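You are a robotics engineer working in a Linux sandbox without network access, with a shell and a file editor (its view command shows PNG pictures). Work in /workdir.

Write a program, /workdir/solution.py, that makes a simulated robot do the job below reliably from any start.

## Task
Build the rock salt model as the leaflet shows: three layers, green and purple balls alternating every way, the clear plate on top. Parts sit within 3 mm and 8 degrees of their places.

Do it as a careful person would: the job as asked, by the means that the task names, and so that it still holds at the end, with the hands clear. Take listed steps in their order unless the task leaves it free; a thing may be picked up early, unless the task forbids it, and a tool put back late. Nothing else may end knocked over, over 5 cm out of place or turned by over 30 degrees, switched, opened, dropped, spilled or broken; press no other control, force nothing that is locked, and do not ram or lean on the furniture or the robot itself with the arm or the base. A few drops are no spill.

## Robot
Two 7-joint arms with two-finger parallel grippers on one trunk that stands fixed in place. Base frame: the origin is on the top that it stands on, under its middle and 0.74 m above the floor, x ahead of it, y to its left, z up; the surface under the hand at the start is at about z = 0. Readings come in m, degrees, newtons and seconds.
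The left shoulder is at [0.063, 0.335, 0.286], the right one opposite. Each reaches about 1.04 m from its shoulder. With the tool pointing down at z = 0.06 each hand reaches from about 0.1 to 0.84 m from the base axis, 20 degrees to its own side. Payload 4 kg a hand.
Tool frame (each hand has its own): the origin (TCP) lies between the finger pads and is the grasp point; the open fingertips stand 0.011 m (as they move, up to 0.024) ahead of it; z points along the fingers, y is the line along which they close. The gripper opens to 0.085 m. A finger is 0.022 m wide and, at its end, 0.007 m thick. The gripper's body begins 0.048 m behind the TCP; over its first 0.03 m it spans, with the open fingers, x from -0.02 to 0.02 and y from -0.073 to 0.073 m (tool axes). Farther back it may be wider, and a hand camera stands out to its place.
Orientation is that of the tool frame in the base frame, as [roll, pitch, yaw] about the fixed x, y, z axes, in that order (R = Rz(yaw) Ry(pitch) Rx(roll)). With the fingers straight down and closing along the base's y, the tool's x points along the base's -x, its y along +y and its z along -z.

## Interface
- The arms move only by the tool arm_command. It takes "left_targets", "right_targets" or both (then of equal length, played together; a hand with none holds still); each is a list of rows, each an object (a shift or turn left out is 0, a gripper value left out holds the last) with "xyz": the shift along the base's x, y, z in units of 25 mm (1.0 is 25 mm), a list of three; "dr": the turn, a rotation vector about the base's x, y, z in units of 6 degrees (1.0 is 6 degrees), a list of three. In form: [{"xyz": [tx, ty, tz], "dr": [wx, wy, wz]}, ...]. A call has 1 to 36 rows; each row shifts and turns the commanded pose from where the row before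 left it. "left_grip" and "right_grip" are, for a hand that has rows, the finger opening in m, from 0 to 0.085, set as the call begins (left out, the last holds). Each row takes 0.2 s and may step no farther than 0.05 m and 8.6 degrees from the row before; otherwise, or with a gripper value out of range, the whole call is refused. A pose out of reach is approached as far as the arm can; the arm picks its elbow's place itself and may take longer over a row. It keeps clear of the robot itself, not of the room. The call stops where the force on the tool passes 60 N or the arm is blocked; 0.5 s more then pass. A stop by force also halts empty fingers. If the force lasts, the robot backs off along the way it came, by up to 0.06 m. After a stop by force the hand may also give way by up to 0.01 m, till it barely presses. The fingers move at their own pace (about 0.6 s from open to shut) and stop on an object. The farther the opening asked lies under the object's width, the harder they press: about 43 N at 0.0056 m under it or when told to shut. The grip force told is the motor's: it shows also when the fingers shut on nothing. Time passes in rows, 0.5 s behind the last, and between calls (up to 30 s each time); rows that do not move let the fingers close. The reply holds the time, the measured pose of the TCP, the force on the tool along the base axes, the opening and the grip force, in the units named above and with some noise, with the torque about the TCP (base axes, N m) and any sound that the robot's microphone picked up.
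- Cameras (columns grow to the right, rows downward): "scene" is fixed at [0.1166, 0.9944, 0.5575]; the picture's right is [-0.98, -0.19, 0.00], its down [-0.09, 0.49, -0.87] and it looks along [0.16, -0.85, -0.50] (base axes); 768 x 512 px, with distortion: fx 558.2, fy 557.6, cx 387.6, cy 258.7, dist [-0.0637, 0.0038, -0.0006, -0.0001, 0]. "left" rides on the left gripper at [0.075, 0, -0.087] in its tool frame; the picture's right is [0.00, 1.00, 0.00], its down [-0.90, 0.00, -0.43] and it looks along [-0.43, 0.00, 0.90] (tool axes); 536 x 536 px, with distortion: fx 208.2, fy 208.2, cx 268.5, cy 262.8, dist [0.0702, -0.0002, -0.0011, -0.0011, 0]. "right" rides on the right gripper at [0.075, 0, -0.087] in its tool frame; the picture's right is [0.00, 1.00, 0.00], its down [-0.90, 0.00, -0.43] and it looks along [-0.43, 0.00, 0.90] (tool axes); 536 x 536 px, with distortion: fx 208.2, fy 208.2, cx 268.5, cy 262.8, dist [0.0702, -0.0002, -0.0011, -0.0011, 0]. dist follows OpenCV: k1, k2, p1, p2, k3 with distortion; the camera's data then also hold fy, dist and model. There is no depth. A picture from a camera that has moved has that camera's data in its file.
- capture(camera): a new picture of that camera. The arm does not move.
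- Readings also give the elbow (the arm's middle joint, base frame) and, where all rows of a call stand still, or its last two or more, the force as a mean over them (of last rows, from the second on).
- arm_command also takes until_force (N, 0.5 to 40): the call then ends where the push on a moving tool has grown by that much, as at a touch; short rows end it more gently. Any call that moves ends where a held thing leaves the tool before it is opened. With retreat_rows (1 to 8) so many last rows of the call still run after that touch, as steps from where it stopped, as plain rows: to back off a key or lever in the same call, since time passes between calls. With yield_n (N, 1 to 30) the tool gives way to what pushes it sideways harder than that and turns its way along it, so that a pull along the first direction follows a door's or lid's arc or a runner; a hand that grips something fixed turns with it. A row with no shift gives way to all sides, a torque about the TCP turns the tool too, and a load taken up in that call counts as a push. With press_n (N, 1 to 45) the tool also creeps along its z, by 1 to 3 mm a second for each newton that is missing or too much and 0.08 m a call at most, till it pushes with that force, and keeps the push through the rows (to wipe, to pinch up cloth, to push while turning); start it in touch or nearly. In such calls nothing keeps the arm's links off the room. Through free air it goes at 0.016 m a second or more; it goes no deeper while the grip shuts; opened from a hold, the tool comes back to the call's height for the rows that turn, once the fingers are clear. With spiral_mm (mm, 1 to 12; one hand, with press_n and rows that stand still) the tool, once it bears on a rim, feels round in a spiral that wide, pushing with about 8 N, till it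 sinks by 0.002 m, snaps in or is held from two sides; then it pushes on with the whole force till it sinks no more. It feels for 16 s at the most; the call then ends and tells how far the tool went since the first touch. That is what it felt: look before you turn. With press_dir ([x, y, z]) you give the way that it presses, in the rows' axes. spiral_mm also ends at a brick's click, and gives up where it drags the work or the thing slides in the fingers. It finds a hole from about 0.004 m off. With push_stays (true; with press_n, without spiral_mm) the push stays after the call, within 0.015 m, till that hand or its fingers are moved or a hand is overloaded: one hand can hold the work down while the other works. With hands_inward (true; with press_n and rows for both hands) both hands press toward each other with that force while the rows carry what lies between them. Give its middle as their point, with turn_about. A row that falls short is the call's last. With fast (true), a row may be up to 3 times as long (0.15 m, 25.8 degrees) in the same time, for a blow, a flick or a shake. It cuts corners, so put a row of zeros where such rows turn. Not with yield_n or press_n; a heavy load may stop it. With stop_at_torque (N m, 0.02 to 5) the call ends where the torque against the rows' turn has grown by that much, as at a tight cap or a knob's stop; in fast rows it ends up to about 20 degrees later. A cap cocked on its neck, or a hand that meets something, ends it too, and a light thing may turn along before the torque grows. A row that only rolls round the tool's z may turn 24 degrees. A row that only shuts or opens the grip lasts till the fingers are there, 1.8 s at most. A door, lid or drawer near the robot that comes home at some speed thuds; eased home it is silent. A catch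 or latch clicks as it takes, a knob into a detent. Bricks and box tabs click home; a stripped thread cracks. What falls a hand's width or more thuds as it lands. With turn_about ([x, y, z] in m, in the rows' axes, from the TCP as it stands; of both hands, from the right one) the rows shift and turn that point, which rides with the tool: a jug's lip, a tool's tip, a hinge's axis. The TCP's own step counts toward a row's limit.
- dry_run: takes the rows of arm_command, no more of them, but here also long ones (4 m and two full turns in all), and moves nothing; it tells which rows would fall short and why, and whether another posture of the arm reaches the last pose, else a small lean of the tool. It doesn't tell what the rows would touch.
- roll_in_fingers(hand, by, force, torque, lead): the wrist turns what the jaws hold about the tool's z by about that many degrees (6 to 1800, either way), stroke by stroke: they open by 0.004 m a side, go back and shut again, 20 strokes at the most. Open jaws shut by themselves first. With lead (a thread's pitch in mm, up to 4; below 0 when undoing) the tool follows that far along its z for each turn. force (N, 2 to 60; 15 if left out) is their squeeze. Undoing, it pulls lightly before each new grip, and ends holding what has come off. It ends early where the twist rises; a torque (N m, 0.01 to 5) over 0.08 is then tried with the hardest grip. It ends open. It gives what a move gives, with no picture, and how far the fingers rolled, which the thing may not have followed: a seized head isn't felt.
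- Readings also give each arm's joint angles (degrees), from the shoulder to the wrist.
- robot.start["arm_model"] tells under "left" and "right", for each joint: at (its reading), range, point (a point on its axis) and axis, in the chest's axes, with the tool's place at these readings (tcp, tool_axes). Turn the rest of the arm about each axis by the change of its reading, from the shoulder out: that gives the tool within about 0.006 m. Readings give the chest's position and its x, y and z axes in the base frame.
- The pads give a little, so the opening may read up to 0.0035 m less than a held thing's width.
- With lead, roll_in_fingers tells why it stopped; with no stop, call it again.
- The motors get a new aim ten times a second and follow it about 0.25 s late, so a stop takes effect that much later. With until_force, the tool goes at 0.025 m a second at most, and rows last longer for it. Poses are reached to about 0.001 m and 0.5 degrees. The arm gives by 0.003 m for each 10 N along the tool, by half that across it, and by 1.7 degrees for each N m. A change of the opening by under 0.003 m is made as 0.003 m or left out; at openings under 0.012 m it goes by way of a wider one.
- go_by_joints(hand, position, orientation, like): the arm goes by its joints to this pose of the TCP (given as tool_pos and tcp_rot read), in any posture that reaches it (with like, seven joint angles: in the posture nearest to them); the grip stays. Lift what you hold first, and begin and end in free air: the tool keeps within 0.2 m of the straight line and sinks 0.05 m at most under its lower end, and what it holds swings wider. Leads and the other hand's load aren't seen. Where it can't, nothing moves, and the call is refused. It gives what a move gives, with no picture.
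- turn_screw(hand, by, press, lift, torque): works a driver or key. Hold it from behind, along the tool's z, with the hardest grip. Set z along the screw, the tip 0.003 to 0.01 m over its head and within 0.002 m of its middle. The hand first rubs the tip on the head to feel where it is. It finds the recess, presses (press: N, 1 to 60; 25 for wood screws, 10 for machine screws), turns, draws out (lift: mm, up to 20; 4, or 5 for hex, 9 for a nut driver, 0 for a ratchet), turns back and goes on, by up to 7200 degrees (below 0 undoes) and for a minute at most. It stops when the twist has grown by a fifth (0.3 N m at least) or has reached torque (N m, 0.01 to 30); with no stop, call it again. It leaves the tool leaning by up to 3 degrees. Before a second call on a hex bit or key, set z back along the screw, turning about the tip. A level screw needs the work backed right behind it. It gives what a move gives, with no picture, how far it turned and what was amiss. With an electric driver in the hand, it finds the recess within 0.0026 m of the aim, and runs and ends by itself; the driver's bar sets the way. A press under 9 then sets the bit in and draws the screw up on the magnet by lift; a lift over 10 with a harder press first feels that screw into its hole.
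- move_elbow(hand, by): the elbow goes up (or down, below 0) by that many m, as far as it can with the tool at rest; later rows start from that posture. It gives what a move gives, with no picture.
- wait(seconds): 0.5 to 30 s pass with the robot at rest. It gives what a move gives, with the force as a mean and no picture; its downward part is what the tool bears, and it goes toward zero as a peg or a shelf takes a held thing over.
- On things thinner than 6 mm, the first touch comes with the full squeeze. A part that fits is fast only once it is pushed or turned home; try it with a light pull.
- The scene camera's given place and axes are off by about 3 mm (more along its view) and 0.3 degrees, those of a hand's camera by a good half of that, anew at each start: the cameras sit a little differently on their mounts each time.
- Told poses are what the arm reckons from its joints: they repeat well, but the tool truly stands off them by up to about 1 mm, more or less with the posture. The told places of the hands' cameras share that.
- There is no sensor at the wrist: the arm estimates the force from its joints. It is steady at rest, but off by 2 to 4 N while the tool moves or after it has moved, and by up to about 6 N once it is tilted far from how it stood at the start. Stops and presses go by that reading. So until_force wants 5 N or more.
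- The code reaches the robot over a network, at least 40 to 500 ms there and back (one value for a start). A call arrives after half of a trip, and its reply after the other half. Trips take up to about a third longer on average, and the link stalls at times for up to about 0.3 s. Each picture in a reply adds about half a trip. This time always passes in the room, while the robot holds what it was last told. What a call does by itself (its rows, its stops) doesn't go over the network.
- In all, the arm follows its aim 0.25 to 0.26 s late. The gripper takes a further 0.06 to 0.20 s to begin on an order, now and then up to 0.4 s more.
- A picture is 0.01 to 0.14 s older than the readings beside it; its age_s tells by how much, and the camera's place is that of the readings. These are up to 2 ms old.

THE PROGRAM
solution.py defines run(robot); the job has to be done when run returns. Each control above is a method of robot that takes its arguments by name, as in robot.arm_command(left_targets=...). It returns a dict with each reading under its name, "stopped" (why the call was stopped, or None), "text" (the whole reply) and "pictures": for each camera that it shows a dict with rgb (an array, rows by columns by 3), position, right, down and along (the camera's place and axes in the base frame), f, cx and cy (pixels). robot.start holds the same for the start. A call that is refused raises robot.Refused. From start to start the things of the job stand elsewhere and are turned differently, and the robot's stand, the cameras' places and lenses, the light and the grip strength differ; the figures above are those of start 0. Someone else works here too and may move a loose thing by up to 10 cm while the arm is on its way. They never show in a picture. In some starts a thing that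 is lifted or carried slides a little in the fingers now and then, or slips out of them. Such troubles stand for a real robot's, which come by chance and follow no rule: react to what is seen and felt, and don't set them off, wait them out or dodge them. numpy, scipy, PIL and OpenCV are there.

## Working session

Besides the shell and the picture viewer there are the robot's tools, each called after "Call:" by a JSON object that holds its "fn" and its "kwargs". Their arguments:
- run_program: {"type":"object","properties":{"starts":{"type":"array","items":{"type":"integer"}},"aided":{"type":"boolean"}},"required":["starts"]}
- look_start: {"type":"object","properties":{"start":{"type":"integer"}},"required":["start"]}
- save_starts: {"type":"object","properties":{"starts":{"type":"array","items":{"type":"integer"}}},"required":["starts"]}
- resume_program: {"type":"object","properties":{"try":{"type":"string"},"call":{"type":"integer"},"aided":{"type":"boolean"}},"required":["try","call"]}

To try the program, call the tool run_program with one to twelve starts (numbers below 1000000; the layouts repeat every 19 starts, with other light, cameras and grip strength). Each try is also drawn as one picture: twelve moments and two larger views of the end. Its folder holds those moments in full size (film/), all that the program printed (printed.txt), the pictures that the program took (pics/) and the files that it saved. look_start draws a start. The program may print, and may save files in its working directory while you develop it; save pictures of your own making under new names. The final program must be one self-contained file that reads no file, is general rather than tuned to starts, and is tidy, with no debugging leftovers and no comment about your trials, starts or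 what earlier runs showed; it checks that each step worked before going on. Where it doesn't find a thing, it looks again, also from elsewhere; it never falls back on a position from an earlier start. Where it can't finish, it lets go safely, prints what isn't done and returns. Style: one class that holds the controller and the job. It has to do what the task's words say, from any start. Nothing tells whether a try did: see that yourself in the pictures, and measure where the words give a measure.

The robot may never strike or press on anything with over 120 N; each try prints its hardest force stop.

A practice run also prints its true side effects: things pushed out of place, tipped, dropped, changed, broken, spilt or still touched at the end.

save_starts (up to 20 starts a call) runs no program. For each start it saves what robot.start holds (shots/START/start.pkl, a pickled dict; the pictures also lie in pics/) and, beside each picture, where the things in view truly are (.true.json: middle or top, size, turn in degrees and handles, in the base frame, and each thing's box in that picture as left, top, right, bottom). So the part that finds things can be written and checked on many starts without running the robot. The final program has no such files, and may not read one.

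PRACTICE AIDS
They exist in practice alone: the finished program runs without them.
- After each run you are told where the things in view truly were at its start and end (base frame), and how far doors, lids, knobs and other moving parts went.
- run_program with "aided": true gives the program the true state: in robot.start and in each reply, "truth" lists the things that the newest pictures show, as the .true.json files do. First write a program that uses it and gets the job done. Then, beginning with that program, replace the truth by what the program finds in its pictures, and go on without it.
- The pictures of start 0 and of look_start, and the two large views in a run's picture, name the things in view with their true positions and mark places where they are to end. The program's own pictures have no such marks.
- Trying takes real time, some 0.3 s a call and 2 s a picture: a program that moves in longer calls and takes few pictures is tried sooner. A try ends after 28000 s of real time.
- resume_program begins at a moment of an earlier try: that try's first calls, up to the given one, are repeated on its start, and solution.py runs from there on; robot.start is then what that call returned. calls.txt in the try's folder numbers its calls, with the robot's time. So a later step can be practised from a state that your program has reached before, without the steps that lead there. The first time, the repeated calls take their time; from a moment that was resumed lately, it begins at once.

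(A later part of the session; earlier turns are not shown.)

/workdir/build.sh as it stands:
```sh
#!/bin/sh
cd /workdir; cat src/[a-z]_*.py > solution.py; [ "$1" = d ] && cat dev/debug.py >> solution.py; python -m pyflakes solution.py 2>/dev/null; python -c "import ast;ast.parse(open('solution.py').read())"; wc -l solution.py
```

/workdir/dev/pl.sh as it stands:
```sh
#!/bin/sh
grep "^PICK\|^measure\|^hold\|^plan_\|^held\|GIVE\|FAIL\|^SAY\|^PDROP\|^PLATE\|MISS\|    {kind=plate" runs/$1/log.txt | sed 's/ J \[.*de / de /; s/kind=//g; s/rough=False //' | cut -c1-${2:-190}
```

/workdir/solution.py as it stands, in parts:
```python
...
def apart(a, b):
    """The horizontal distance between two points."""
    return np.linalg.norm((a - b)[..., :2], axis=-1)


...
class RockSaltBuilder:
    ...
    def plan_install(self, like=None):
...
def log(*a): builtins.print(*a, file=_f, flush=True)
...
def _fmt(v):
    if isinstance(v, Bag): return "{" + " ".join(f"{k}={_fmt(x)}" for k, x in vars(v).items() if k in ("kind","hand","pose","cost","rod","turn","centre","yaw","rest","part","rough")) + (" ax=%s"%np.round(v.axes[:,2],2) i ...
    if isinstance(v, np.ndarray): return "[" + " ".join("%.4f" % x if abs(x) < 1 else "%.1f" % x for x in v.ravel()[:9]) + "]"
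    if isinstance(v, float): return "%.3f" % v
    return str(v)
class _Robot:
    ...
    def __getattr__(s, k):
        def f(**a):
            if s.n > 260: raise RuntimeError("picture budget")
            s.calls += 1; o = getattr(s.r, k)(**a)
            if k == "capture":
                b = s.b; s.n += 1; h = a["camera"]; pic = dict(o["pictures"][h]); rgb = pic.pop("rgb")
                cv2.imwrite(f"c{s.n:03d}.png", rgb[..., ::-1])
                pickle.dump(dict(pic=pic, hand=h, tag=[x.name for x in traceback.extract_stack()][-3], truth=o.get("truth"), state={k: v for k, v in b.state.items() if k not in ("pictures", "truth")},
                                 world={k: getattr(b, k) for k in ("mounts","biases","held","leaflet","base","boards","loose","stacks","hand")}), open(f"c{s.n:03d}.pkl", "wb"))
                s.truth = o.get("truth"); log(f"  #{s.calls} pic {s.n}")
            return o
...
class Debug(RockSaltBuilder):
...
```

```bash
cd /workdir && cat > dev/pdrop.py <<'EOF'

# ---- practice harness: lets the plate go on its way to the rods
_rng = np.random.default_rng(int(_time.time() * 1e6) % 2**32)
_follow = Debug.follow
def _drop(s, path, grip=None, still=0, careful=False):
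    s.drops = getattr(s, "drops", 0)
    names = [x.name for x in traceback.extract_stack()]
    if not (s.held and s.held.kind == "plate" and names[-2] == "travel" and names[-3] == "install" and len(path) > 2 and s.drops < 4):
        return _follow(s, path, grip, still, careful)
    s.drops += 1
    k = int(np.clip(_rng.uniform(0.3, 1.0) * len(path), 1, len(path) - 1))
    _follow(s, path[:k + 1]); log("PDROP", k, len(path), _fmt(path[k]), "off %.3f" % apart(path[k][:3], s.base.centre))
    return _follow(s, np.array([path[k], path[min(k + 1, len(path) - 1)]]), 0.04, 2) and False
Debug.follow = _drop
_survey = Debug.survey
def _sv(s, tour):
    s.robot.plates = []; _survey(s, tour)
    s.stacks.sum() == 12 and log("PLATE", s.robot.plates[-1:], [_fmt(p) for p in s.loose if p.kind == "plate"], s.capped)
Debug.survey = _sv
_look = Debug.look
def _lk(s):
    v = _look(s); s.robot.plates = vars(s.robot).get("plates", []) + [(t["centre"], t["tilt"]) for t in s.robot.truth or [] if "plate" in t["name"]]; return v
Debug.look = _lk
_inst = Debug.install
def _in(s):
    s.held.kind == "plate" and s.drops < 4 and s.plan_install() and setattr(s, "extra", 1); _inst(s)
_build = Debug.build
def _b(s):
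    for k in range(5):
        before = getattr(s, "drops", 0); _build(s)
        if s.capped or s.drops == before or s.drops >= 4 and k: break
Debug.build = _b
PATIENCE = 12
EOF
./build.sh d && sed -i 's/s.n > 260/s.n > 400/' solution.py && cat dev/pdrop.py >> solution.py && python -c "import solution"
```

```text
1722 solution.py
```

Call:
{"fn": "run_program", "kwargs": {"starts": [120,121,122,123,124,125,126,127,128,129,130,131], "aided": true}}

```text
start 120: the program ran to its end; ended at 714 s after 327 calls; force stops 0; side effects: none; picture: runs/030_start120/film.png
truly, at the start (base frame, m): lattice base middle [0.271, 0.167, 0.083], turned 131.0 degrees; green chloride ball middle [0.196, -0.064, 0.022], turned 1.0 degrees; purple sodium ball middle [0.216, -0.266, 0.022], turned -93.0 degrees; green chloride ball middle [0.249, 0.03, 0.034], turned -179.0 degrees; purple sodium ball middle [0.396, 0.028, 0.022], turned -177.0 degrees; purple sodium ball middle [0.408, 0.319, 0.022], turned -75.0 degrees; green chloride ball middle [0.379, -0.073, 0.022], turned -107.0 degrees; purple sodium ball middle [0.379, 0.488, 0.022], turned -158.0 degrees; green chloride ball middle [0.4, 0.083, 0.022], turned 11.0 degrees; green chloride ball middle [0.277, 0.522, 0.022], turned 14.0 degrees; purple sodium ball middle [0.296, 0.415, 0.034], turned -19.0 degrees; green chloride ball middle [0.408, 0.24, 0.022], turned -154.0 degrees; purple sodium ball middle [0.422, 0.361, 0.022], turned 132.0 degrees; top plate middle [0.253, -0.193, 0.014], turned 10.0 degrees; leaflet middle [0.562, 0.264, 0.133], turned -91.0 degrees; peg board middle [0.293, -0.043, 0.014], turned -91.0 degrees
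truly, at the end (base frame, m): lattice base middle [0.271, 0.167, 0.083], turned 131.0 degrees; green chloride ball middle [0.273, 0.198, 0.086], turned 177.0 degrees; purple sodium ball middle [0.269, 0.136, 0.13], turned 128.0 degrees; green chloride ball middle [0.301, 0.165, 0.042], turned 72.0 degrees; purple sodium ball middle [0.273, 0.198, 0.042], turned 96.0 degrees; purple sodium ball middle [0.24, 0.169, 0.086], turned 100.0 degrees; green chloride ball middle [0.269, 0.135, 0.086], turned -46.0 degrees; purple sodium ball middle [0.268, 0.136, 0.042], turned 71.0 degrees; green chloride ball middle [0.239, 0.169, 0.042], turned -105.0 degrees; green chloride ball middle [0.24, 0.169, 0.13], turned 175.0 degrees; purple sodium ball middle [0.272, 0.198, 0.13], turned 95.0 degrees; green chloride ball middle [0.302, 0.164, 0.13], turned -8.0 degrees; purple sodium ball middle [0.302, 0.164, 0.086], turned 44.0 degrees; top plate middle [0.274, 0.165, 0.18], turned -142.0 degrees; collection rack middle [0.355, -0.755, 0.042], turned -90.0 degrees; peg board middle [0.234, 0.387, 0.014], turned -117.0 degrees
The model is built.

start 121: the program ran to its end; ended at 1746 s after 665 calls; force stops 0; side effects: none; picture: runs/030_start121/film.png
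truly, at the start (base frame, m): lattice base middle [0.255, 0.18, 0.083], turned -90.0 degrees; green chloride ball middle [0.346, -0.082, 0.022], turned 82.0 degrees; purple sodium ball middle [0.164, 0.118, 0.022], turned -167.0 degrees; green chloride ball middle [0.149, 0.169, 0.022], turned 73.0 degrees; purple sodium ball middle [0.201, -0.27, 0.022], turned -59.0 degrees; purple sodium ball middle [0.146, 0.284, 0.022], turned 108.0 degrees; green chloride ball middle [0.338, -0.186, 0.022], turned -22.0 degrees; purple sodium ball middle [0.215, 0.283, 0.022], turned 8.0 degrees; green chloride ball middle [0.356, 0.142, 0.022], turned -165.0 degrees; green chloride ball middle [0.223, 0.434, 0.034], turned -49.0 degrees; purple sodium ball middle [0.166, 0.525, 0.022], turned -12.0 degrees; green chloride ball middle [0.361, 0.436, 0.022], turned -110.0 degrees; purple sodium ball middle [0.275, 0.527, 0.022], turned -54.0 degrees; top plate middle [0.121, 0.022, 0.014], turned 102.0 degrees; leaflet middle [0.546, 0.055, 0.133], turned -99.0 degrees; peg board middle [0.283, 0.005, 0.014], turned -95.0 degrees
truly, at the end (base frame, m): lattice base middle [0.255, 0.18, 0.083], turned -90.0 degrees; green chloride ball middle [0.277, 0.202, 0.086], turned -28.0 degrees; purple sodium ball middle [0.278, 0.202, 0.042], turned 91.0 degrees; green chloride ball middle [0.277, 0.158, 0.042], turned 56.0 degrees; purple sodium ball middle [0.278, 0.202, 0.13], turned -36.0 degrees; purple sodium ball middle [0.233, 0.158, 0.13], turned -41.0 degrees; green chloride ball middle [0.233, 0.158, 0.086], turned -178.0 degrees; purple sodium ball middle [0.233, 0.159, 0.042], turned -106.0 degrees; green chloride ball middle [0.233, 0.202, 0.042], turned -2.0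 degrees; green chloride ball middle [0.233, 0.202, 0.13], turned 118.0 degrees; purple sodium ball middle [0.233, 0.203, 0.086], turned 20.0 degrees; green chloride ball middle [0.277, 0.157, 0.13], turned 158.0 degrees; purple sodium ball middle [0.277, 0.158, 0.086], turned 176.0 degrees; top plate middle [0.253, 0.176, 0.18], turned -92.0 degrees; collection rack middle [0.305, -0.755, 0.042], turned -90.0 degrees; peg board middle [0.259, 0.407, 0.014], turned -92.0 degrees
Not done: 11 of the 12 balls are on the rods, and the top plate is not.

start 122: the program ran to its end; ended at 954 s after 503 calls; force stops 0; side effects: none; picture: runs/030_start122/film.png
truly, at the start (base frame, m): lattice base middle [0.282, 0.086, 0.083], turned 170.0 degrees; green chloride ball middle [0.273, -0.2, 0.034], turned -90.0 degrees; purple sodium ball middle [0.404, 0.02, 0.022], turned 47.0 degrees; green chloride ball middle [0.399, -0.07, 0.022], turned -3.0 degrees; purple sodium ball middle [0.191, -0.335, 0.022], turned -94.0 degrees; purple sodium ball middle [0.216, -0.168, 0.022], turned -93.0 degrees; green chloride ball middle [0.168, 0.113, 0.022], turned 49.0 degrees; purple sodium ball middle [0.402, 0.398, 0.022], turned -39.0 degrees; green chloride ball middle [0.374, 0.315, 0.022], turned -5.0 degrees; green chloride ball middle [0.247, 0.433, 0.022], turned -122.0 degrees; purple sodium ball middle [0.2, -0.041, 0.022], turned 24.0 degrees; green chloride ball middle [0.179, 0.387, 0.022], turned 18.0 degrees; purple sodium ball middle [0.196, 0.323, 0.022], turned -142.0 degrees; top plate middle [0.278, -0.377, 0.014], turned 23.0 degrees; leaflet middle [0.586, 0.079, 0.133], turned -74.0 degrees; peg board middle [0.301,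 -0.12, 0.014], turned -88.0 degrees
truly, at the end (base frame, m): lattice base middle [0.28, 0.085, 0.083], turned 168.0 degrees; green chloride ball middle [0.254, 0.068, 0.13], turned -3.0 degrees; purple sodium ball middle [0.297, 0.059, 0.042], turned 48.0 degrees; green chloride ball middle [0.305, 0.103, 0.13], turned -131.0 degrees; purple sodium ball middle [0.297, 0.059, 0.13], turned 169.0 degrees; purple sodium ball middle [0.254, 0.068, 0.086], turned -99.0 degrees; green chloride ball middle [0.306, 0.103, 0.042], turned 112.0 degrees; purple sodium ball middle [0.306, 0.102, 0.086], turned 134.0 degrees; green chloride ball middle [0.254, 0.068, 0.042], turned -167.0 degrees; green chloride ball middle [0.297, 0.06, 0.086], turned 140.0 degrees; purple sodium ball middle [0.263, 0.111, 0.042], turned 111.0 degrees; green chloride ball middle [0.263, 0.111, 0.086], turned 89.0 degrees; purple sodium ball middle [0.263, 0.111, 0.13], turned -25.0 degrees; top plate middle [0.279, 0.086, 0.165], turned 78.0 degrees; collection rack middle [0.355, -0.855, 0.042], turned -90.0 degrees; peg board middle [0.295, 0.29, 0.014], turned -90.0 degrees
The model is built.

start 123: the program ran to its end; ended at 991 s after 471 calls; force stops 0; side effects: none; picture: runs/030_start123/film.png
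truly, at the start (base frame, m): lattice base middle [0.406, 0.033, 0.083], turned 2.0 degrees; green chloride ball middle [0.28, -0.086, 0.022], turned 52.0 degrees; purple sodium ball middle [0.221, -0.015, 0.022], turned -100.0 degrees; green chloride ball middle [0.462, -0.236, 0.022], turned 112.0 degrees; purple sodium ball middle [0.376, -0.134, 0.034], turned 139.0 degrees; purple sodium ball middle [0.427, -0.099, 0.022], turned -43.0 degrees; green chloride ball middle [0.266, -0.169, 0.022], turned 7.0 degrees; purple sodium ball middle [0.25, 0.063, 0.022], turned 110.0 degrees; green chloride ball middle [0.227, 0.147, 0.022], turned 50.0 degrees; green chloride ball middle [0.449, 0.235, 0.022], turned 63.0 degrees; purple sodium ball middle [0.335, 0.147, 0.022], turned 61.0 degrees; green chloride ball middle [0.264, 0.34, 0.022], turned -169.0 degrees; purple sodium ball middle [0.269, 0.285, 0.022], turned -13.0 degrees; top plate middle [0.398, -0.364, 0.014], turned 49.0 degrees; peg board middle [0.345, 0.24, 0.014], turned -90.0 degrees; peg board middle [0.345, -0.18, 0.014], turned -90.0 degrees
truly, at the end (base frame, m): lattice base middle [0.406, 0.033, 0.083], turned 2.0 degrees; green chloride ball middle [0.382, 0.054, 0.086], turned -152.0 degrees; purple sodium ball middle [0.429, 0.011, 0.13], turned 174.0 degrees; green chloride ball middle [0.384, 0.01, 0.042], turned -151.0 degrees; purple sodium ball middle [0.427, 0.056, 0.086], turned 145.0 degrees; purple sodium ball middle [0.383, 0.055, 0.042], turned 52.0 degrees; green chloride ball middle [0.427, 0.055, 0.13], turned 67.0 degrees; purple sodium ball middle [0.428, 0.012, 0.042], turned -46.0 degrees; green chloride ball middle [0.427, 0.056, 0.042], turned 147.0 degrees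; green chloride ball middle [0.428, 0.012, 0.086], turned -8.0 degrees; purple sodium ball middle [0.383, 0.054, 0.13], turned -43.0 degrees; green chloride ball middle [0.385, 0.01, 0.13], turned 72.0 degrees; purple sodium ball middle [0.384, 0.01, 0.086], turned 36.0 degrees; top plate middle [0.406, 0.034, 0.165], turned 92.0 degrees
The model is built.

start 124: the program ran to its end; ended at 1644 s after 747 calls; force stops 0; side effects: none; picture: runs/030_start124/film.png
truly, at the start (base frame, m): lattice base middle [0.335, 0.063, 0.083], turned 89.0 degrees; green chloride ball middle [0.146, 0.012, 0.022], turned -11.0 degrees; purple sodium ball middle [0.122, 0.057, 0.022], turned 173.0 degrees; green chloride ball middle [0.296, -0.352, 0.022], turned -91.0 degrees; purple sodium ball middle [0.334, 0.181, 0.022], turned -109.0 degrees; purple sodium ball middle [0.162, -0.36, 0.022], turned 80.0 degrees; green chloride ball middle [0.333, -0.119, 0.022], turned -88.0 degrees; purple sodium ball middle [0.212, 0.436, 0.022], turned 79.0 degrees; green chloride ball middle [0.373, -0.064, 0.022], turned -136.0 degrees; green chloride ball middle [0.165, 0.386, 0.022], turned -8.0 degrees; purple sodium ball middle [0.141, 0.21, 0.022], turned -102.0 degrees; green chloride ball middle [0.321, 0.227, 0.022], turned 7.0 degrees; purple sodium ball middle [0.156, 0.136, 0.022], turned -106.0 degrees; top plate middle [0.053, -0.188, 0.014], turned -100.0 degrees; leaflet middle [0.554, 0.131, 0.133], turned -91.0 degrees; peg board middle [0.245, 0.29, 0.014], turned -90.0 degrees
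truly, at the end (base frame, m): lattice base middle [0.335, 0.063, 0.083], turned 89.0 degrees; green chloride ball middle [0.357, 0.041, 0.042], turned 177.0 degrees; purple sodium ball middle [0.313, 0.086, 0.086], turned -30.0 degrees; green chloride ball middle [0.313, 0.086, 0.13], turned 89.0 degrees; purple sodium ball middle [0.357, 0.085, 0.042], turned 6.0 degrees; purple sodium ball middle [0.357, 0.085, 0.13], turned 102.0 degrees; green chloride ball middle [0.313, 0.042, 0.086], turned -64.0 degrees; purple sodium ball middle [0.313, 0.041, 0.13], turned -163.0 degrees; green chloride ball middle [0.314, 0.086, 0.042], turned 64.0 degrees; green chloride ball middle [0.357, 0.041, 0.13], turned -26.0 degrees; purple sodium ball middle [0.356, 0.041, 0.086], turned -89.0 degrees; green chloride ball middle [0.357, 0.085, 0.086], turned -124.0 degrees; purple sodium ball middle [0.312, 0.042, 0.042], turned 132.0 degrees; top plate middle [0.325, 0.063, 0.178], turned 73.0 degrees; collection rack middle [0.305, -0.855, 0.042], turned -90.0 degrees
Not done: 12 of the 12 balls are on the rods, and the top plate is not.

start 125: the program crashed; ended at 3155 s after 1279 calls; force stops 0; side effects: none; picture: runs/030_start125/film.png
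truly, at the start (base frame, m): lattice base middle [0.333, 0.166, 0.083], turned -88.0 degrees; green chloride ball middle [0.469, 0.06, 0.022], turned 128.0 degrees; purple sodium ball middle [0.28, -0.247, 0.022], turned 42.0 degrees; green chloride ball middle [0.351, -0.259, 0.022], turned -168.0 degrees; purple sodium ball middle [0.451, -0.039, 0.022], turned -21.0 degrees; purple sodium ball middle [0.355, -0.026, 0.034], turned 26.0 degrees; green chloride ball middle [0.408, -0.146, 0.022], turned 92.0 degrees; purple sodium ball middle [0.443, 0.29, 0.022], turned 13.0 degrees; green chloride ball middle [0.317, 0.441, 0.022], turned 135.0 degrees; green chloride ball middle [0.217, 0.139, 0.022], turned 45.0 degrees; purple sodium ball middle [0.346, 0.349, 0.034], turned -74.0 degrees; green chloride ball middle [0.267, 0.291, 0.022], turned -60.0 degrees; purple sodium ball middle [0.267, 0.342, 0.022], turned -132.0 degrees; top plate middle [0.111, 0.012, 0.014], turned -100.0 degrees; peg board middle [0.351, -0.046, 0.014], turned -101.0 degrees; leaflet middle [0.655, 0.182, 0.133], turned -87.0 degrees
truly, at the end (base frame, m): lattice base middle [0.333, 0.166, 0.083], turned -88.0 degrees; green chloride ball middle [0.356, 0.144, 0.042], turned -55.0 degrees; purple sodium ball middle [0.31, 0.187, 0.086], turned 42.0 degrees; green chloride ball middle [0.355, 0.145, 0.13], turned -166.0 degrees; purple sodium ball middle [0.354, 0.189, 0.042], turned 65.0 degrees; purple sodium ball middle [0.312, 0.143, 0.042], turned 41.0 degrees; green chloride ball middle [0.354, 0.188, 0.086], turned 150.0 degrees; purple sodium ball middle [0.355, 0.144, 0.086], turned -56.0 degrees; green chloride ball middle [0.31, 0.187, 0.13], turned -73.0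 degrees; green chloride ball middle [0.309, 0.187, 0.042], turned -118.0 degrees; purple sodium ball middle [0.354, 0.188, 0.13], turned 3.0 degrees; green chloride ball middle [0.312, 0.143, 0.086], turned -29.0 degrees; purple sodium ball middle [0.312, 0.143, 0.13], turned 69.0 degrees; top plate middle [0.176, 0.066, 0.016], turned 38.0 degrees; peg board middle [0.351, -0.046, 0.014], turned -101.0 degrees; peg board middle [0.345, 0.34, 0.014], turned -90.0 degrees
Traceback (most recent call last):
  File "solution.py", line 1720, in run
    try: r.b.run()
         ~~~~~~~^^
  File "solution.py", line 983, in run
    self.build()
    ~~~~~~~~~~^^
  File "solution.py", line 1752, in _b
    before = getattr(s, "drops", 0); _build(s)
                                     ~~~~~~^^^
  File "solution.py", line 997, in build
    self.survey(TOURS[idle % len(TOURS)])
    ~~~~~~~~~~~^^^^^^^^^^^^^^^^^^^^^^^^^^
  File "solution.py", line 1739, in _sv
    s.robot.plates = []; _survey(s, tour)
                         ~~~~~~~^^^^^^^^^
  File "solution.py", line 1684, in f
    r = base(s, *a, **k); after(s, r, *a, **k); return r
  File "solution.py", line 1314, in survey
    self.travel(self.station(*station), grip=WIDE)
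    ~~~~~~~~~~~^^^^^^^^^^^^^^^^^^^^^^^^^^^^^^^^^^^
  File "solution.py", line 1558, in travel
    arrived = self.follow(self.plan_travel(goal, heights if self.leaflet and self.base else (HIGH,)), grip=grip, still=2)
  File "solution.py", line 1731, in _drop
    return _follow(s, path, grip, still, careful)
  File "solution.py", line 1676, in follow
    ok = super().follow(path, grip, still, careful); o = s.state; h = s.hand
  File "solution.py", line 1529, in follow
    self.state = self.robot.arm_command(**{self.hand + "_targets": rows[first:first + 36]}, **options)
                 ~~~~~~~~~~~~~~~~~~~~~~^^^^^^^^^^^^^^^^^^^^^^^^^^^^^^^^^^^^^^^^^^^^^^^^^^^^^^^^^^^^^^^
  File "solution.py", line 1664, in f
    if s.n > 400: raise RuntimeError("picture budget")
                  ^^^^^^^^^^^^^^^^^^^^^^^^^^^^^^^^^^^^
RuntimeError: picture budget

start 126: the program ran to its end; ended at 1292 s after 551 calls; force stops 0; side effects: none; picture: runs/030_start126/film.png
truly, at the start (base frame, m): lattice base middle [0.456, 0.029, 0.083], turned -114.0 degrees; green chloride ball middle [0.46, 0.212, 0.022], turned 133.0 degrees; purple sodium ball middle [0.232, -0.176, 0.022], turned 179.0 degrees; green chloride ball middle [0.258, -0.229, 0.022], turned 93.0 degrees; purple sodium ball middle [0.426, -0.233, 0.022], turned -107.0 degrees; purple sodium ball middle [0.408, -0.156, 0.022], turned -87.0 degrees; green chloride ball middle [0.325, -0.14, 0.034], turned 19.0 degrees; purple sodium ball middle [0.299, 0.378, 0.022], turned 17.0 degrees; green chloride ball middle [0.289, 0.146, 0.022], turned -171.0 degrees; green chloride ball middle [0.237, 0.143, 0.022], turned 93.0 degrees; purple sodium ball middle [0.23, 0.012, 0.022], turned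 -178.0 degrees; green chloride ball middle [0.245, 0.351, 0.022], turned 35.0 degrees; purple sodium ball middle [0.223, 0.101, 0.022], turned 87.0 degrees; top plate middle [0.205, -0.327, 0.014], turned -133.0 degrees; peg board middle [0.342, 0.249, 0.014], turned -87.0 degrees; leaflet middle [0.678, 0.073, 0.133], turned -93.0 degrees
truly, at the end (base frame, m): lattice base middle [0.456, 0.029, 0.083], turned -114.0 degrees; green chloride ball middle [0.427, 0.018, 0.086], turned -40.0 degrees; purple sodium ball middle [0.426, 0.017, 0.042], turned -39.0 degrees; green chloride ball middle [0.467, 0.0, 0.042], turned -179.0 degrees; purple sodium ball middle [0.467, 0.0, 0.086], turned -12.0 degrees; purple sodium ball middle [0.485, 0.04, 0.13], turned 174.0 degrees; green chloride ball middle [0.445, 0.058, 0.042], turned -150.0 degrees; purple sodium ball middle [0.426, 0.017, 0.13], turned -173.0 degrees; green chloride ball middle [0.444, 0.058, 0.13], turned -135.0 degrees; green chloride ball middle [0.485, 0.04, 0.086], turned 177.0 degrees; purple sodium ball middle [0.484, 0.04, 0.042], turned 116.0 degrees; green chloride ball middle [0.467, -0.001, 0.13], turned -141.0 degrees; purple sodium ball middle [0.444, 0.058, 0.086], turned -170.0 degrees; top plate middle [0.37, -0.043, 0.025], turned 120.0 degrees
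Not done: 12 of the 12 balls are on the rods, and the top plate is not.

start 127: the program ran to its end; ended at 1703 s after 690 calls; force stops 0; side effects: none; picture: runs/030_start127/film.png
truly, at the start (base frame, m): lattice base middle [0.287, 0.008, 0.083], turned 84.0 degrees; green chloride ball middle [0.166, -0.133, 0.022], turned -115.0 degrees; purple sodium ball middle [0.398, -0.073, 0.022], turned -172.0 degrees; green chloride ball middle [0.389, -0.15, 0.016], turned 87.0 degrees; purple sodium ball middle [0.371, -0.288, 0.022], turned -12.0 degrees; purple sodium ball middle [0.243, -0.335, 0.022], turned 165.0 degrees; green chloride ball middle [0.283, -0.11, 0.022], turned -30.0 degrees; purple sodium ball middle [0.171, 0.139, 0.022], turned 14.0 degrees; green chloride ball middle [0.388, 0.135, 0.022], turned -132.0 degrees; green chloride ball middle [0.222, 0.202, 0.022], turned 97.0 degrees; purple sodium ball middle [0.386, 0.076, 0.022], turned -10.0 degrees; green chloride ball middle [0.375, 0.279, 0.022], turned 9.0 degrees; purple sodium ball middle [0.218, 0.149, 0.022], turned -91.0 degrees; top plate middle [0.416, -0.384, 0.014], turned 174.0 degrees; leaflet middle [0.625, -0.1, 0.133], turned -93.0 degrees; peg board middle [0.295, -0.24, 0.014], turned -84.0 degrees
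truly, at the end (base frame, m): lattice base middle [0.287, 0.008, 0.083], turned 84.0 degrees; green chloride ball middle [0.262, -0.011, 0.086], turned 71.0 degrees; purple sodium ball middle [0.267, 0.033, 0.086], turned 3.0 degrees; green chloride ball middle [0.266, 0.033, 0.13], turned -121.0 degrees; purple sodium ball middle [0.31, 0.029, 0.13], turned 44.0 degrees; purple sodium ball middle [0.262, -0.011, 0.13], turned -101.0 degrees; green chloride ball middle [0.311, 0.029, 0.086], turned 125.0 degrees; purple sodium ball middle [0.311, 0.029, 0.042], turned -85.0 degrees; green chloride ball middle [0.267, 0.033, 0.042], turned 43.0 degrees; green chloride ball middle [0.306, -0.015, 0.042], turned 55.0 degrees; purple sodium ball middle [0.262, -0.012, 0.042], turned -119.0 degrees; green chloride ball middle [0.307, -0.016, 0.13], turned -87.0 degrees; purple sodium ball middle [0.307, -0.016, 0.086], turned 29.0 degrees; top plate middle [0.286, -0.004, 0.054], turned 80.0 degrees; leaflet middle [0.603, -0.459, 0.133], turned -110.0 degrees
Not done: 12 of the 12 balls are on the rods, and the top plate is not.

start 128: the program ran to its end; ended at 744 s after 382 calls; force stops 0; side effects: none; picture: runs/030_start128/film.png
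truly, at the start (base frame, m): lattice base middle [0.291, 0.049, 0.083], turned 84.0 degrees; green chloride ball middle [0.168, -0.365, 0.022], turned 79.0 degrees; purple sodium ball middle [0.336, -0.321, 0.022], turned -17.0 degrees; green chloride ball middle [0.123, -0.142, 0.022], turned 128.0 degrees; purple sodium ball middle [0.253, -0.138, 0.034], turned -147.0 degrees; purple sodium ball middle [0.237, -0.181, 0.034], turned 102.0 degrees; green chloride ball middle [0.153, 0.057, 0.022], turned 55.0 degrees; purple sodium ball middle [0.256, 0.366, 0.022], turned 66.0 degrees; green chloride ball middle [0.354, 0.21, 0.022], turned -169.0 degrees; green chloride ball middle [0.151, -0.078, 0.022], turned 88.0 degrees; purple sodium ball middle [0.342, 0.287, 0.022], turned -79.0 degrees; green chloride ball middle [0.172, -0.01, 0.022], turned 151.0 degrees; purple sodium ball middle [0.14, 0.196, 0.022], turned 54.0 degrees; top plate middle [0.365, -0.247, 0.014], turned -104.0 degrees; leaflet middle [0.559, 0.079, 0.133], turned -97.0 degrees; peg board middle [0.245, -0.18, 0.014], turned -90.0 degrees
truly, at the end (base frame, m): lattice base middle [0.291, 0.049, 0.083], turned 84.0 degrees; green chloride ball middle [0.271, 0.073, 0.13], turned -152.0 degrees; purple sodium ball middle [0.272, 0.073, 0.086], turned 124.0 degrees; green chloride ball middle [0.266, 0.029, 0.086], turned -64.0 degrees; purple sodium ball middle [0.266, 0.029, 0.042], turned 58.0 degrees; purple sodium ball middle [0.31, 0.025, 0.086], turned -146.0 degrees; green chloride ball middle [0.311, 0.025, 0.042], turned -127.0 degrees; purple sodium ball middle [0.267, 0.03, 0.13], turned -88.0 degrees; green chloride ball middle [0.271, 0.073, 0.042], turned 30.0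 degrees; green chloride ball middle [0.31, 0.025, 0.13], turned 175.0 degrees; purple sodium ball middle [0.315, 0.069, 0.042], turned 24.0 degrees; green chloride ball middle [0.315, 0.069, 0.086], turned -38.0 degrees; purple sodium ball middle [0.315, 0.069, 0.13], turned 137.0 degrees; top plate middle [0.29, 0.05, 0.165], turned -95.0 degrees
The model is built.

start 129: the program ran to its end; ended at 1327 s after 592 calls; force stops 0; side effects: none; picture: runs/030_start129/film.png
truly, at the start (base frame, m): lattice base middle [0.33, 0.126, 0.083], turned 96.0 degrees; green chloride ball middle [0.172, 0.042, 0.022], turned -99.0 degrees; purple sodium ball middle [0.263, -0.24, 0.022], turned 133.0 degrees; green chloride ball middle [0.204, -0.278, 0.022], turned -23.0 degrees; purple sodium ball middle [0.214, 0.182, 0.022], turned 128.0 degrees; purple sodium ball middle [0.26, -0.07, 0.034], turned 30.0 degrees; green chloride ball middle [0.378, -0.219, 0.022], turned 0.0 degrees; purple sodium ball middle [0.276, 0.483, 0.022], turned 112.0 degrees; green chloride ball middle [0.219, 0.128, 0.022], turned -169.0 degrees; green chloride ball middle [0.193, 0.271, 0.022], turned 39.0 degrees; purple sodium ball middle [0.356, 0.359, 0.022], turned -105.0 degrees; green chloride ball middle [0.39, 0.277, 0.022], turned -64.0 degrees; purple sodium ball middle [0.218, 0.389, 0.022], turned -41.0 degrees; top plate middle [0.353, -0.298, 0.014], turned -159.0 degrees; leaflet middle [0.545, 0.02, 0.133], turned -83.0 degrees; peg board middle [0.239, -0.111, 0.014], turned -107.0 degrees
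truly, at the end (base frame, m): lattice base middle [0.33, 0.126, 0.083], turned 96.0 degrees; green chloride ball middle [0.354, 0.106, 0.042], turned -180.0 degrees; purple sodium ball middle [0.354, 0.106, 0.086], turned 45.0 degrees; green chloride ball middle [0.354, 0.106, 0.13], turned -90.0 degrees; purple sodium ball middle [0.31, 0.102, 0.042], turned 20.0 degrees; green chloride ball middle [0.349, 0.15, 0.086], turned 83.0 degrees; purple sodium ball middle [0.306, 0.146, 0.086], turned 74.0 degrees; green chloride ball middle [0.305, 0.145, 0.042], turned 45.0 degrees; green chloride ball middle [0.306, 0.145, 0.13], turned -153.0 degrees; purple sodium ball middle [0.31, 0.101, 0.13], turned 126.0 degrees; green chloride ball middle [0.311, 0.102, 0.086], turned -140.0 degrees; purple sodium ball middle [0.349, 0.15, 0.13], turned 5.0 degrees; top plate middle [0.33, 0.125, 0.165], turned 6.0 degrees; collection rack middle [0.355, -0.805, 0.042], turned -90.0 degrees; peg board middle [0.295, 0.34, 0.014], turned -90.0 degrees; manifold lid middle [0.245, -0.805, 0.016], turned -90.0 degrees
The model is built.

start 130: the program ran to its end; ended at 1399 s after 559 calls; force stops 0; side effects: none; picture: runs/030_start130/film.png
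truly, at the start (base frame, m): lattice base middle [0.384, -0.049, 0.083], turned -73.0 degrees; green chloride ball middle [0.427, -0.256, 0.022], turned 105.0 degrees; purple sodium ball middle [0.38, -0.468, 0.022], turned 117.0 degrees; green chloride ball middle [0.223, -0.114, 0.022], turned -81.0 degrees; purple sodium ball middle [0.326, -0.173, 0.022], turned -16.0 degrees; purple sodium ball middle [0.428, -0.324, 0.022], turned 70.0 degrees; green chloride ball middle [0.341, -0.326, 0.034], turned -47.0 degrees; purple sodium ball middle [0.257, 0.208, 0.022], turned -90.0 degrees; green chloride ball middle [0.31, 0.183, 0.034], turned 115.0 degrees; green chloride ball middle [0.446, 0.124, 0.022], turned 134.0 degrees; purple sodium ball middle [0.357, 0.267, 0.022], turned -160.0 degrees; green chloride ball middle [0.421, 0.219, 0.022], turned -139.0 degrees; purple sodium ball middle [0.228, 0.116, 0.022], turned -127.0 degrees; top plate middle [0.147, -0.446, 0.014], turned 24.0 degrees; peg board middle [0.345, 0.14, 0.014], turned -90.0 degrees; leaflet middle [0.589, -0.168, 0.133], turned -91.0 degrees
truly, at the end (base frame, m): lattice base middle [0.384, -0.049, 0.083], turned -73.0 degrees; green chloride ball middle [0.356, -0.034, 0.13], turned -73.0 degrees; purple sodium ball middle [0.399, -0.021, 0.042], turned -156.0 degrees; green chloride ball middle [0.412, -0.064, 0.042], turned -163.0 degrees; purple sodium ball middle [0.369, -0.076, 0.042], turned -54.0 degrees; purple sodium ball middle [0.369, -0.076, 0.13], turned 13.0 degrees; green chloride ball middle [0.412, -0.064, 0.13], turned -104.0 degrees; purple sodium ball middle [0.356, -0.034, 0.086], turned 3.0 degrees; green chloride ball middle [0.399, -0.021, 0.086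], turned 114.0 degrees; green chloride ball middle [0.357, -0.034, 0.042], turned -131.0 degrees; purple sodium ball middle [0.398, -0.021, 0.13], turned -160.0 degrees; green chloride ball middle [0.369, -0.076, 0.086], turned -73.0 degrees; purple sodium ball middle [0.412, -0.064, 0.086], turned 63.0 degrees; top plate middle [0.395, -0.049, 0.055], turned 114.0 degrees; peg board middle [0.345, -0.28, 0.014], turned -90.0 degrees
Not done: 12 of the 12 balls are on the rods, and the top plate is not.

start 131: the program ran to its end; ended at 1081 s after 584 calls; force stops 0; side effects: none; picture: runs/030_start131/film.png
truly, at the start (base frame, m): lattice base middle [0.315, 0.137, 0.083], turned -167.0 degrees; green chloride ball middle [0.419, -0.074, 0.022], turned 96.0 degrees; purple sodium ball middle [0.276, -0.227, 0.022], turned -131.0 degrees; green chloride ball middle [0.441, -0.13, 0.022], turned 155.0 degrees; purple sodium ball middle [0.319, -0.267, 0.022], turned 93.0 degrees; purple sodium ball middle [0.247, -0.175, 0.022], turned -107.0 degrees; green chloride ball middle [0.274, -0.306, 0.022], turned -97.0 degrees; purple sodium ball middle [0.368, 0.399, 0.034], turned -179.0 degrees; green chloride ball middle [0.372, 0.329, 0.034], turned -62.0 degrees; green chloride ball middle [0.461, 0.085, 0.022], turned -60.0 degrees; purple sodium ball middle [0.472, 0.382, 0.022], turned 93.0 degrees; green chloride ball middle [0.347, 0.475, 0.022], turned -133.0 degrees; purple sodium ball middle [0.266, 0.28, 0.022], turned 40.0 degrees; top plate middle [0.473, -0.225, 0.014], turned 59.0 degrees; peg board middle [0.345, -0.103, 0.014], turned -89.0 degrees; peg board middle [0.386, 0.328, 0.014], turned -87.0 degrees
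truly, at the end (base frame, m): lattice base middle [0.315, 0.137, 0.083], turned -167.0 degrees; green chloride ball middle [0.298, 0.111, 0.042], turned -22.0 degrees; purple sodium ball middle [0.288, 0.153, 0.042], turned -52.0 degrees; green chloride ball middle [0.332, 0.164, 0.042], turned 131.0 degrees; purple sodium ball middle [0.299, 0.111, 0.086], turned 3.0 degrees; purple sodium ball middle [0.342, 0.121, 0.042], turned 170.0 degrees; green chloride ball middle [0.288, 0.153, 0.086], turned -9.0 degrees; purple sodium ball middle [0.342, 0.121, 0.13], turned 90.0 degrees; green chloride ball middle [0.341, 0.121, 0.086], turned -155.0 degrees; green chloride ball middle [0.298, 0.11, 0.13], turned -5.0 degrees; purple sodium ball middle [0.331, 0.164, 0.086], turned -175.0 degrees; green chloride ball middle [0.332, 0.164, 0.13], turned -47.0 degrees; purple sodium ball middle [0.288, 0.153, 0.13], turned -141.0 degrees; top plate middle [0.378, 0.055, 0.024], turned 13.0 degrees; collection rack middle [0.405, -0.805, 0.042], turned -90.0 degrees; peg board middle [0.386, 0.328, 0.014], turned -87.0 degrees
Not done: 12 of the 12 balls are on the rods, and the top plate is not.
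```

```bash
cd /workdir && for s in 120 121 122 123 124 125 126 127 128 129 130 131; do echo "== $s"; grep "^PDROP\|^PLATE\|^SAY plate\|RECOUNT" runs/030_start$s/log.txt | sed "s/^PDROP.*off/PDROP off/; s/kind=plate //; s/centre=//" | awk '{k=substr($0,1,42)} k!=p{print} {p=k}' | cut -c1-135; done
```

```text
== 120
PDROP off 0.000
SAY plate: not held
PLATE [([0.274, 0.165, 0.18], 7)] [] True
== 121
PDROP off 0.104
SAY plate: not held
PLATE [([0.199, 0.083, 0.024], 19)] ['{[0.1986 0.0876 -0.0000] ax=[-0. -0.  1.]}'] False
PLATE [([0.198, 0.081, 0.023], 18)] ['{[0.1979 0.0851 -0.0000] ax=[-0. -0.  1.]}'] False
PDROP off 0.009
SAY plate: not held
RECOUNT [3 3 3 3] [3 3 2 3]
== 122
PDROP off 0.003
SAY plate: not held
PLATE [([0.279, 0.086, 0.165], 0)] [] True
== 123
PDROP off 0.118
SAY plate: not held
PLATE [([0.403, -0.07, 0.02], 12)] ['{[0.4002 -0.0720 -0.0000] ax=[0. 0. 1.]}'] False
PDROP off 0.000
SAY plate: not held
PLATE [([0.406, 0.034, 0.165], 0)] [] False
PLATE [([0.406, 0.034, 0.165], 0)] [] True
== 124
PDROP off 0.027
SAY plate: not held
PLATE [([0.325, 0.063, 0.178], 21)] ['{[0.3269 0.0613 0.1713] ax=[ 0.25 -0.25 -0.94]}'] False
PLATE [([0.325, 0.063, 0.178], 21)] [] False
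PLATE [([0.325, 0.063, 0.178], 21)] ['{[0.3269 0.0614 0.1707] ax=[ 0.24 -0.25 -0.94]}'] False
== 125
PDROP off 0.169
SAY plate: not held
PLATE [([0.22, 0.092, 0.014], 0)] ['{[0.2210 0.0912 -0.0000] ax=[-0.  0.  1.]}'] False
PDROP off 0.068
SAY plate: not held
PLATE [([0.145, -0.032, 0.016], 139)] ['{[0.1497 -0.0387 0.0261] ax=[-0.4   0.49 -0.77]}'] False
PLATE [([0.177, 0.066, 0.016], 139)] ['{[0.1819 0.0599 0.0228] ax=[-0.47  0.49 -0.73]}'] False
PLATE [([0.177, 0.065, 0.016], 139)] ['{[0.1816 0.0596 0.0223] ax=[-0.47  0.48 -0.74]}'] False
PLATE [([0.177, 0.066, 0.016], 139)] ['{[0.1822 0.0587 0.0280] ax=[-0.41  0.49 -0.76]}'] False
PLATE [([0.177, 0.065, 0.016], 139)] ['{[0.1815 0.0592 0.0232] ax=[-0.48  0.46 -0.75]}'] False
PLATE [([0.175, 0.065, 0.016], 139)] ['{[0.1795 0.0583 0.0272] ax=[-0.41  0.49 -0.77]}'] False
PLATE [([0.179, 0.066, 0.016], 139)] ['{[0.1842 0.0588 0.0276] ax=[-0.41  0.49 -0.77]}'] False
PLATE [([0.178, 0.066, 0.016], 139)] ['{[0.1828 0.0597 0.0239] ax=[-0.46  0.5  -0.73]}'] False
PLATE [([0.176, 0.066, 0.016], 139)] ['{[0.1811 0.0589 0.0281] ax=[-0.39  0.5  -0.77]}'] False
PLATE [([0.177, 0.067, 0.016], 139)] ['{[0.1821 0.0606 0.0241] ax=[-0.45  0.52 -0.72]}'] False
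PLATE [([0.175, 0.065, 0.016], 139)] ['{[0.1798 0.0582 0.0274] ax=[-0.4   0.5  -0.77]}'] False
PLATE [([0.176, 0.066, 0.016], 139)] ['{[0.1810 0.0597 0.0239] ax=[-0.47  0.49 -0.73]}'] False
PLATE [([0.176, 0.064, 0.016], 139)] ['{[0.1813 0.0571 0.0279] ax=[-0.4   0.5  -0.77]}'] False
PLATE [([0.175, 0.065, 0.016], 139)] ['{[0.1798 0.0595 0.0222] ax=[-0.45  0.48 -0.75]}'] False
PLATE [([0.177, 0.066, 0.016], 139)] ['{[0.1816 0.0583 0.0277] ax=[-0.39  0.5  -0.77]}'] False
PLATE [([0.179, 0.065, 0.016], 139)] ['{[0.1841 0.0587 0.0244] ax=[-0.43  0.53 -0.73]}'] False
PLATE [([0.18, 0.065, 0.016], 139)] ['{[0.1847 0.0580 0.0277] ax=[-0.37  0.52 -0.77]}'] False
PLATE [([0.178, 0.066, 0.016], 139)] ['{[0.1825 0.0588 0.0241] ax=[-0.4   0.55 -0.73]}'] False
PLATE [([0.179, 0.065, 0.016], 139)] ['{[0.1822 0.0583 0.0226] ax=[-0.36  0.44 -0.82]}'] False
== 126
PLATE [([0.182, -0.178, 0.014], 0)] ['{[0.1830 -0.1774 0.0000] ax=[ 0. -0.  1.]}'] False
PDROP off 0.171
SAY plate: not held
PLATE [([0.347, -0.046, 0.014], 0)] ['{[0.3476 -0.0463 0.0000] ax=[-0. -0.  1.]}'] False
PDROP off 0.103
SAY plate: not held
PLATE [([0.371, -0.04, 0.025], 15)] ['{[0.3671 -0.0365 0.0000] ax=[ 0. -0.  1.]}'] False
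PLATE [([0.372, -0.041, 0.025], 15)] ['{[0.3764 -0.0386 0.0000] ax=[-0. -0.  1.]}'] False
PLATE [([0.37, -0.042, 0.025], 14)] ['{[0.3667 -0.0390 0.0000] ax=[ 0. -0.  1.]}'] False
== 127
PDROP off 0.069
SAY plate: not held
PLATE [([0.315, -0.093, 0.016], 139)] ['{[0.3180 -0.0998 0.0259] ax=[-0.3   0.59 -0.75]}'] False
PLATE [([0.417, -0.113, 0.016], 139)] ['{[0.4204 -0.1195 0.0246] ax=[-0.3   0.58 -0.76]}'] False
PLATE [([0.368, 0.378, 0.014], 0)] ['{[0.3660 0.3781 0.0000] ax=[-0. -0.  1.]}'] False
PDROP off 0.268
SAY plate: not held
PLATE [([0.348, 0.299, 0.021], 12)] ['{[0.3453 0.2976 -0.0000] ax=[0. 0. 1.]}'] False
PDROP off 0.025
SAY plate: not held
PLATE [([0.286, -0.004, 0.054], 91)] [] False
== 128
PDROP off 0.001
SAY plate: not held
PLATE [([0.29, 0.05, 0.165], 0)] [] True
== 129
PDROP off 0.096
SAY plate: not held
PLATE [([0.373, 0.016, 0.014], 0)] ['{[0.3716 0.0142 -0.0000] ax=[-0. -0.  1.]}'] False
PDROP off 0.044
SAY plate: not held
PLATE [([0.386, -0.034, 0.016], 139)] ['{[0.3768 -0.0331 0.0254] ax=[ 0.65 -0.18 -0.74]}'] False
PLATE [([0.339, -0.343, 0.014], 0)] ['{[0.3372 -0.3447 0.0000] ax=[ 0. -0.  1.]}'] False
PLATE [([0.332, -0.326, 0.014], 0)] ['{[0.3299 -0.3283 0.0000] ax=[0. 0. 1.]}'] False
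PDROP off 0.002
SAY plate: not held
PLATE [([0.331, 0.121, 0.18], 0)] ['{[0.3298 0.1198 0.1661] ax=[ 0. -0.  1.]}'] False
PDROP off 0.001
SAY plate: not held
PLATE [([0.329, 0.123, 0.18], 0)] ['{[0.3286 0.1218 0.1669] ax=[0.01 0.02 1.  ]}'] False
SAY plate: in place
== 130
PLATE [([0.181, -0.061, 0.014], 0)] ['{[0.1822 -0.0598 0.0000] ax=[ 0. -0.  1.]}'] False
PDROP off 0.035
SAY plate: not held
PLATE [([0.395, -0.049, 0.055], 83)] [] False
== 131
PDROP off 0.099
SAY plate: not held
PLATE [([0.374, 0.053, 0.024], 19)] ['{[0.3705 0.0561 -0.0000] ax=[ 0. -0.  1.]}'] False
```

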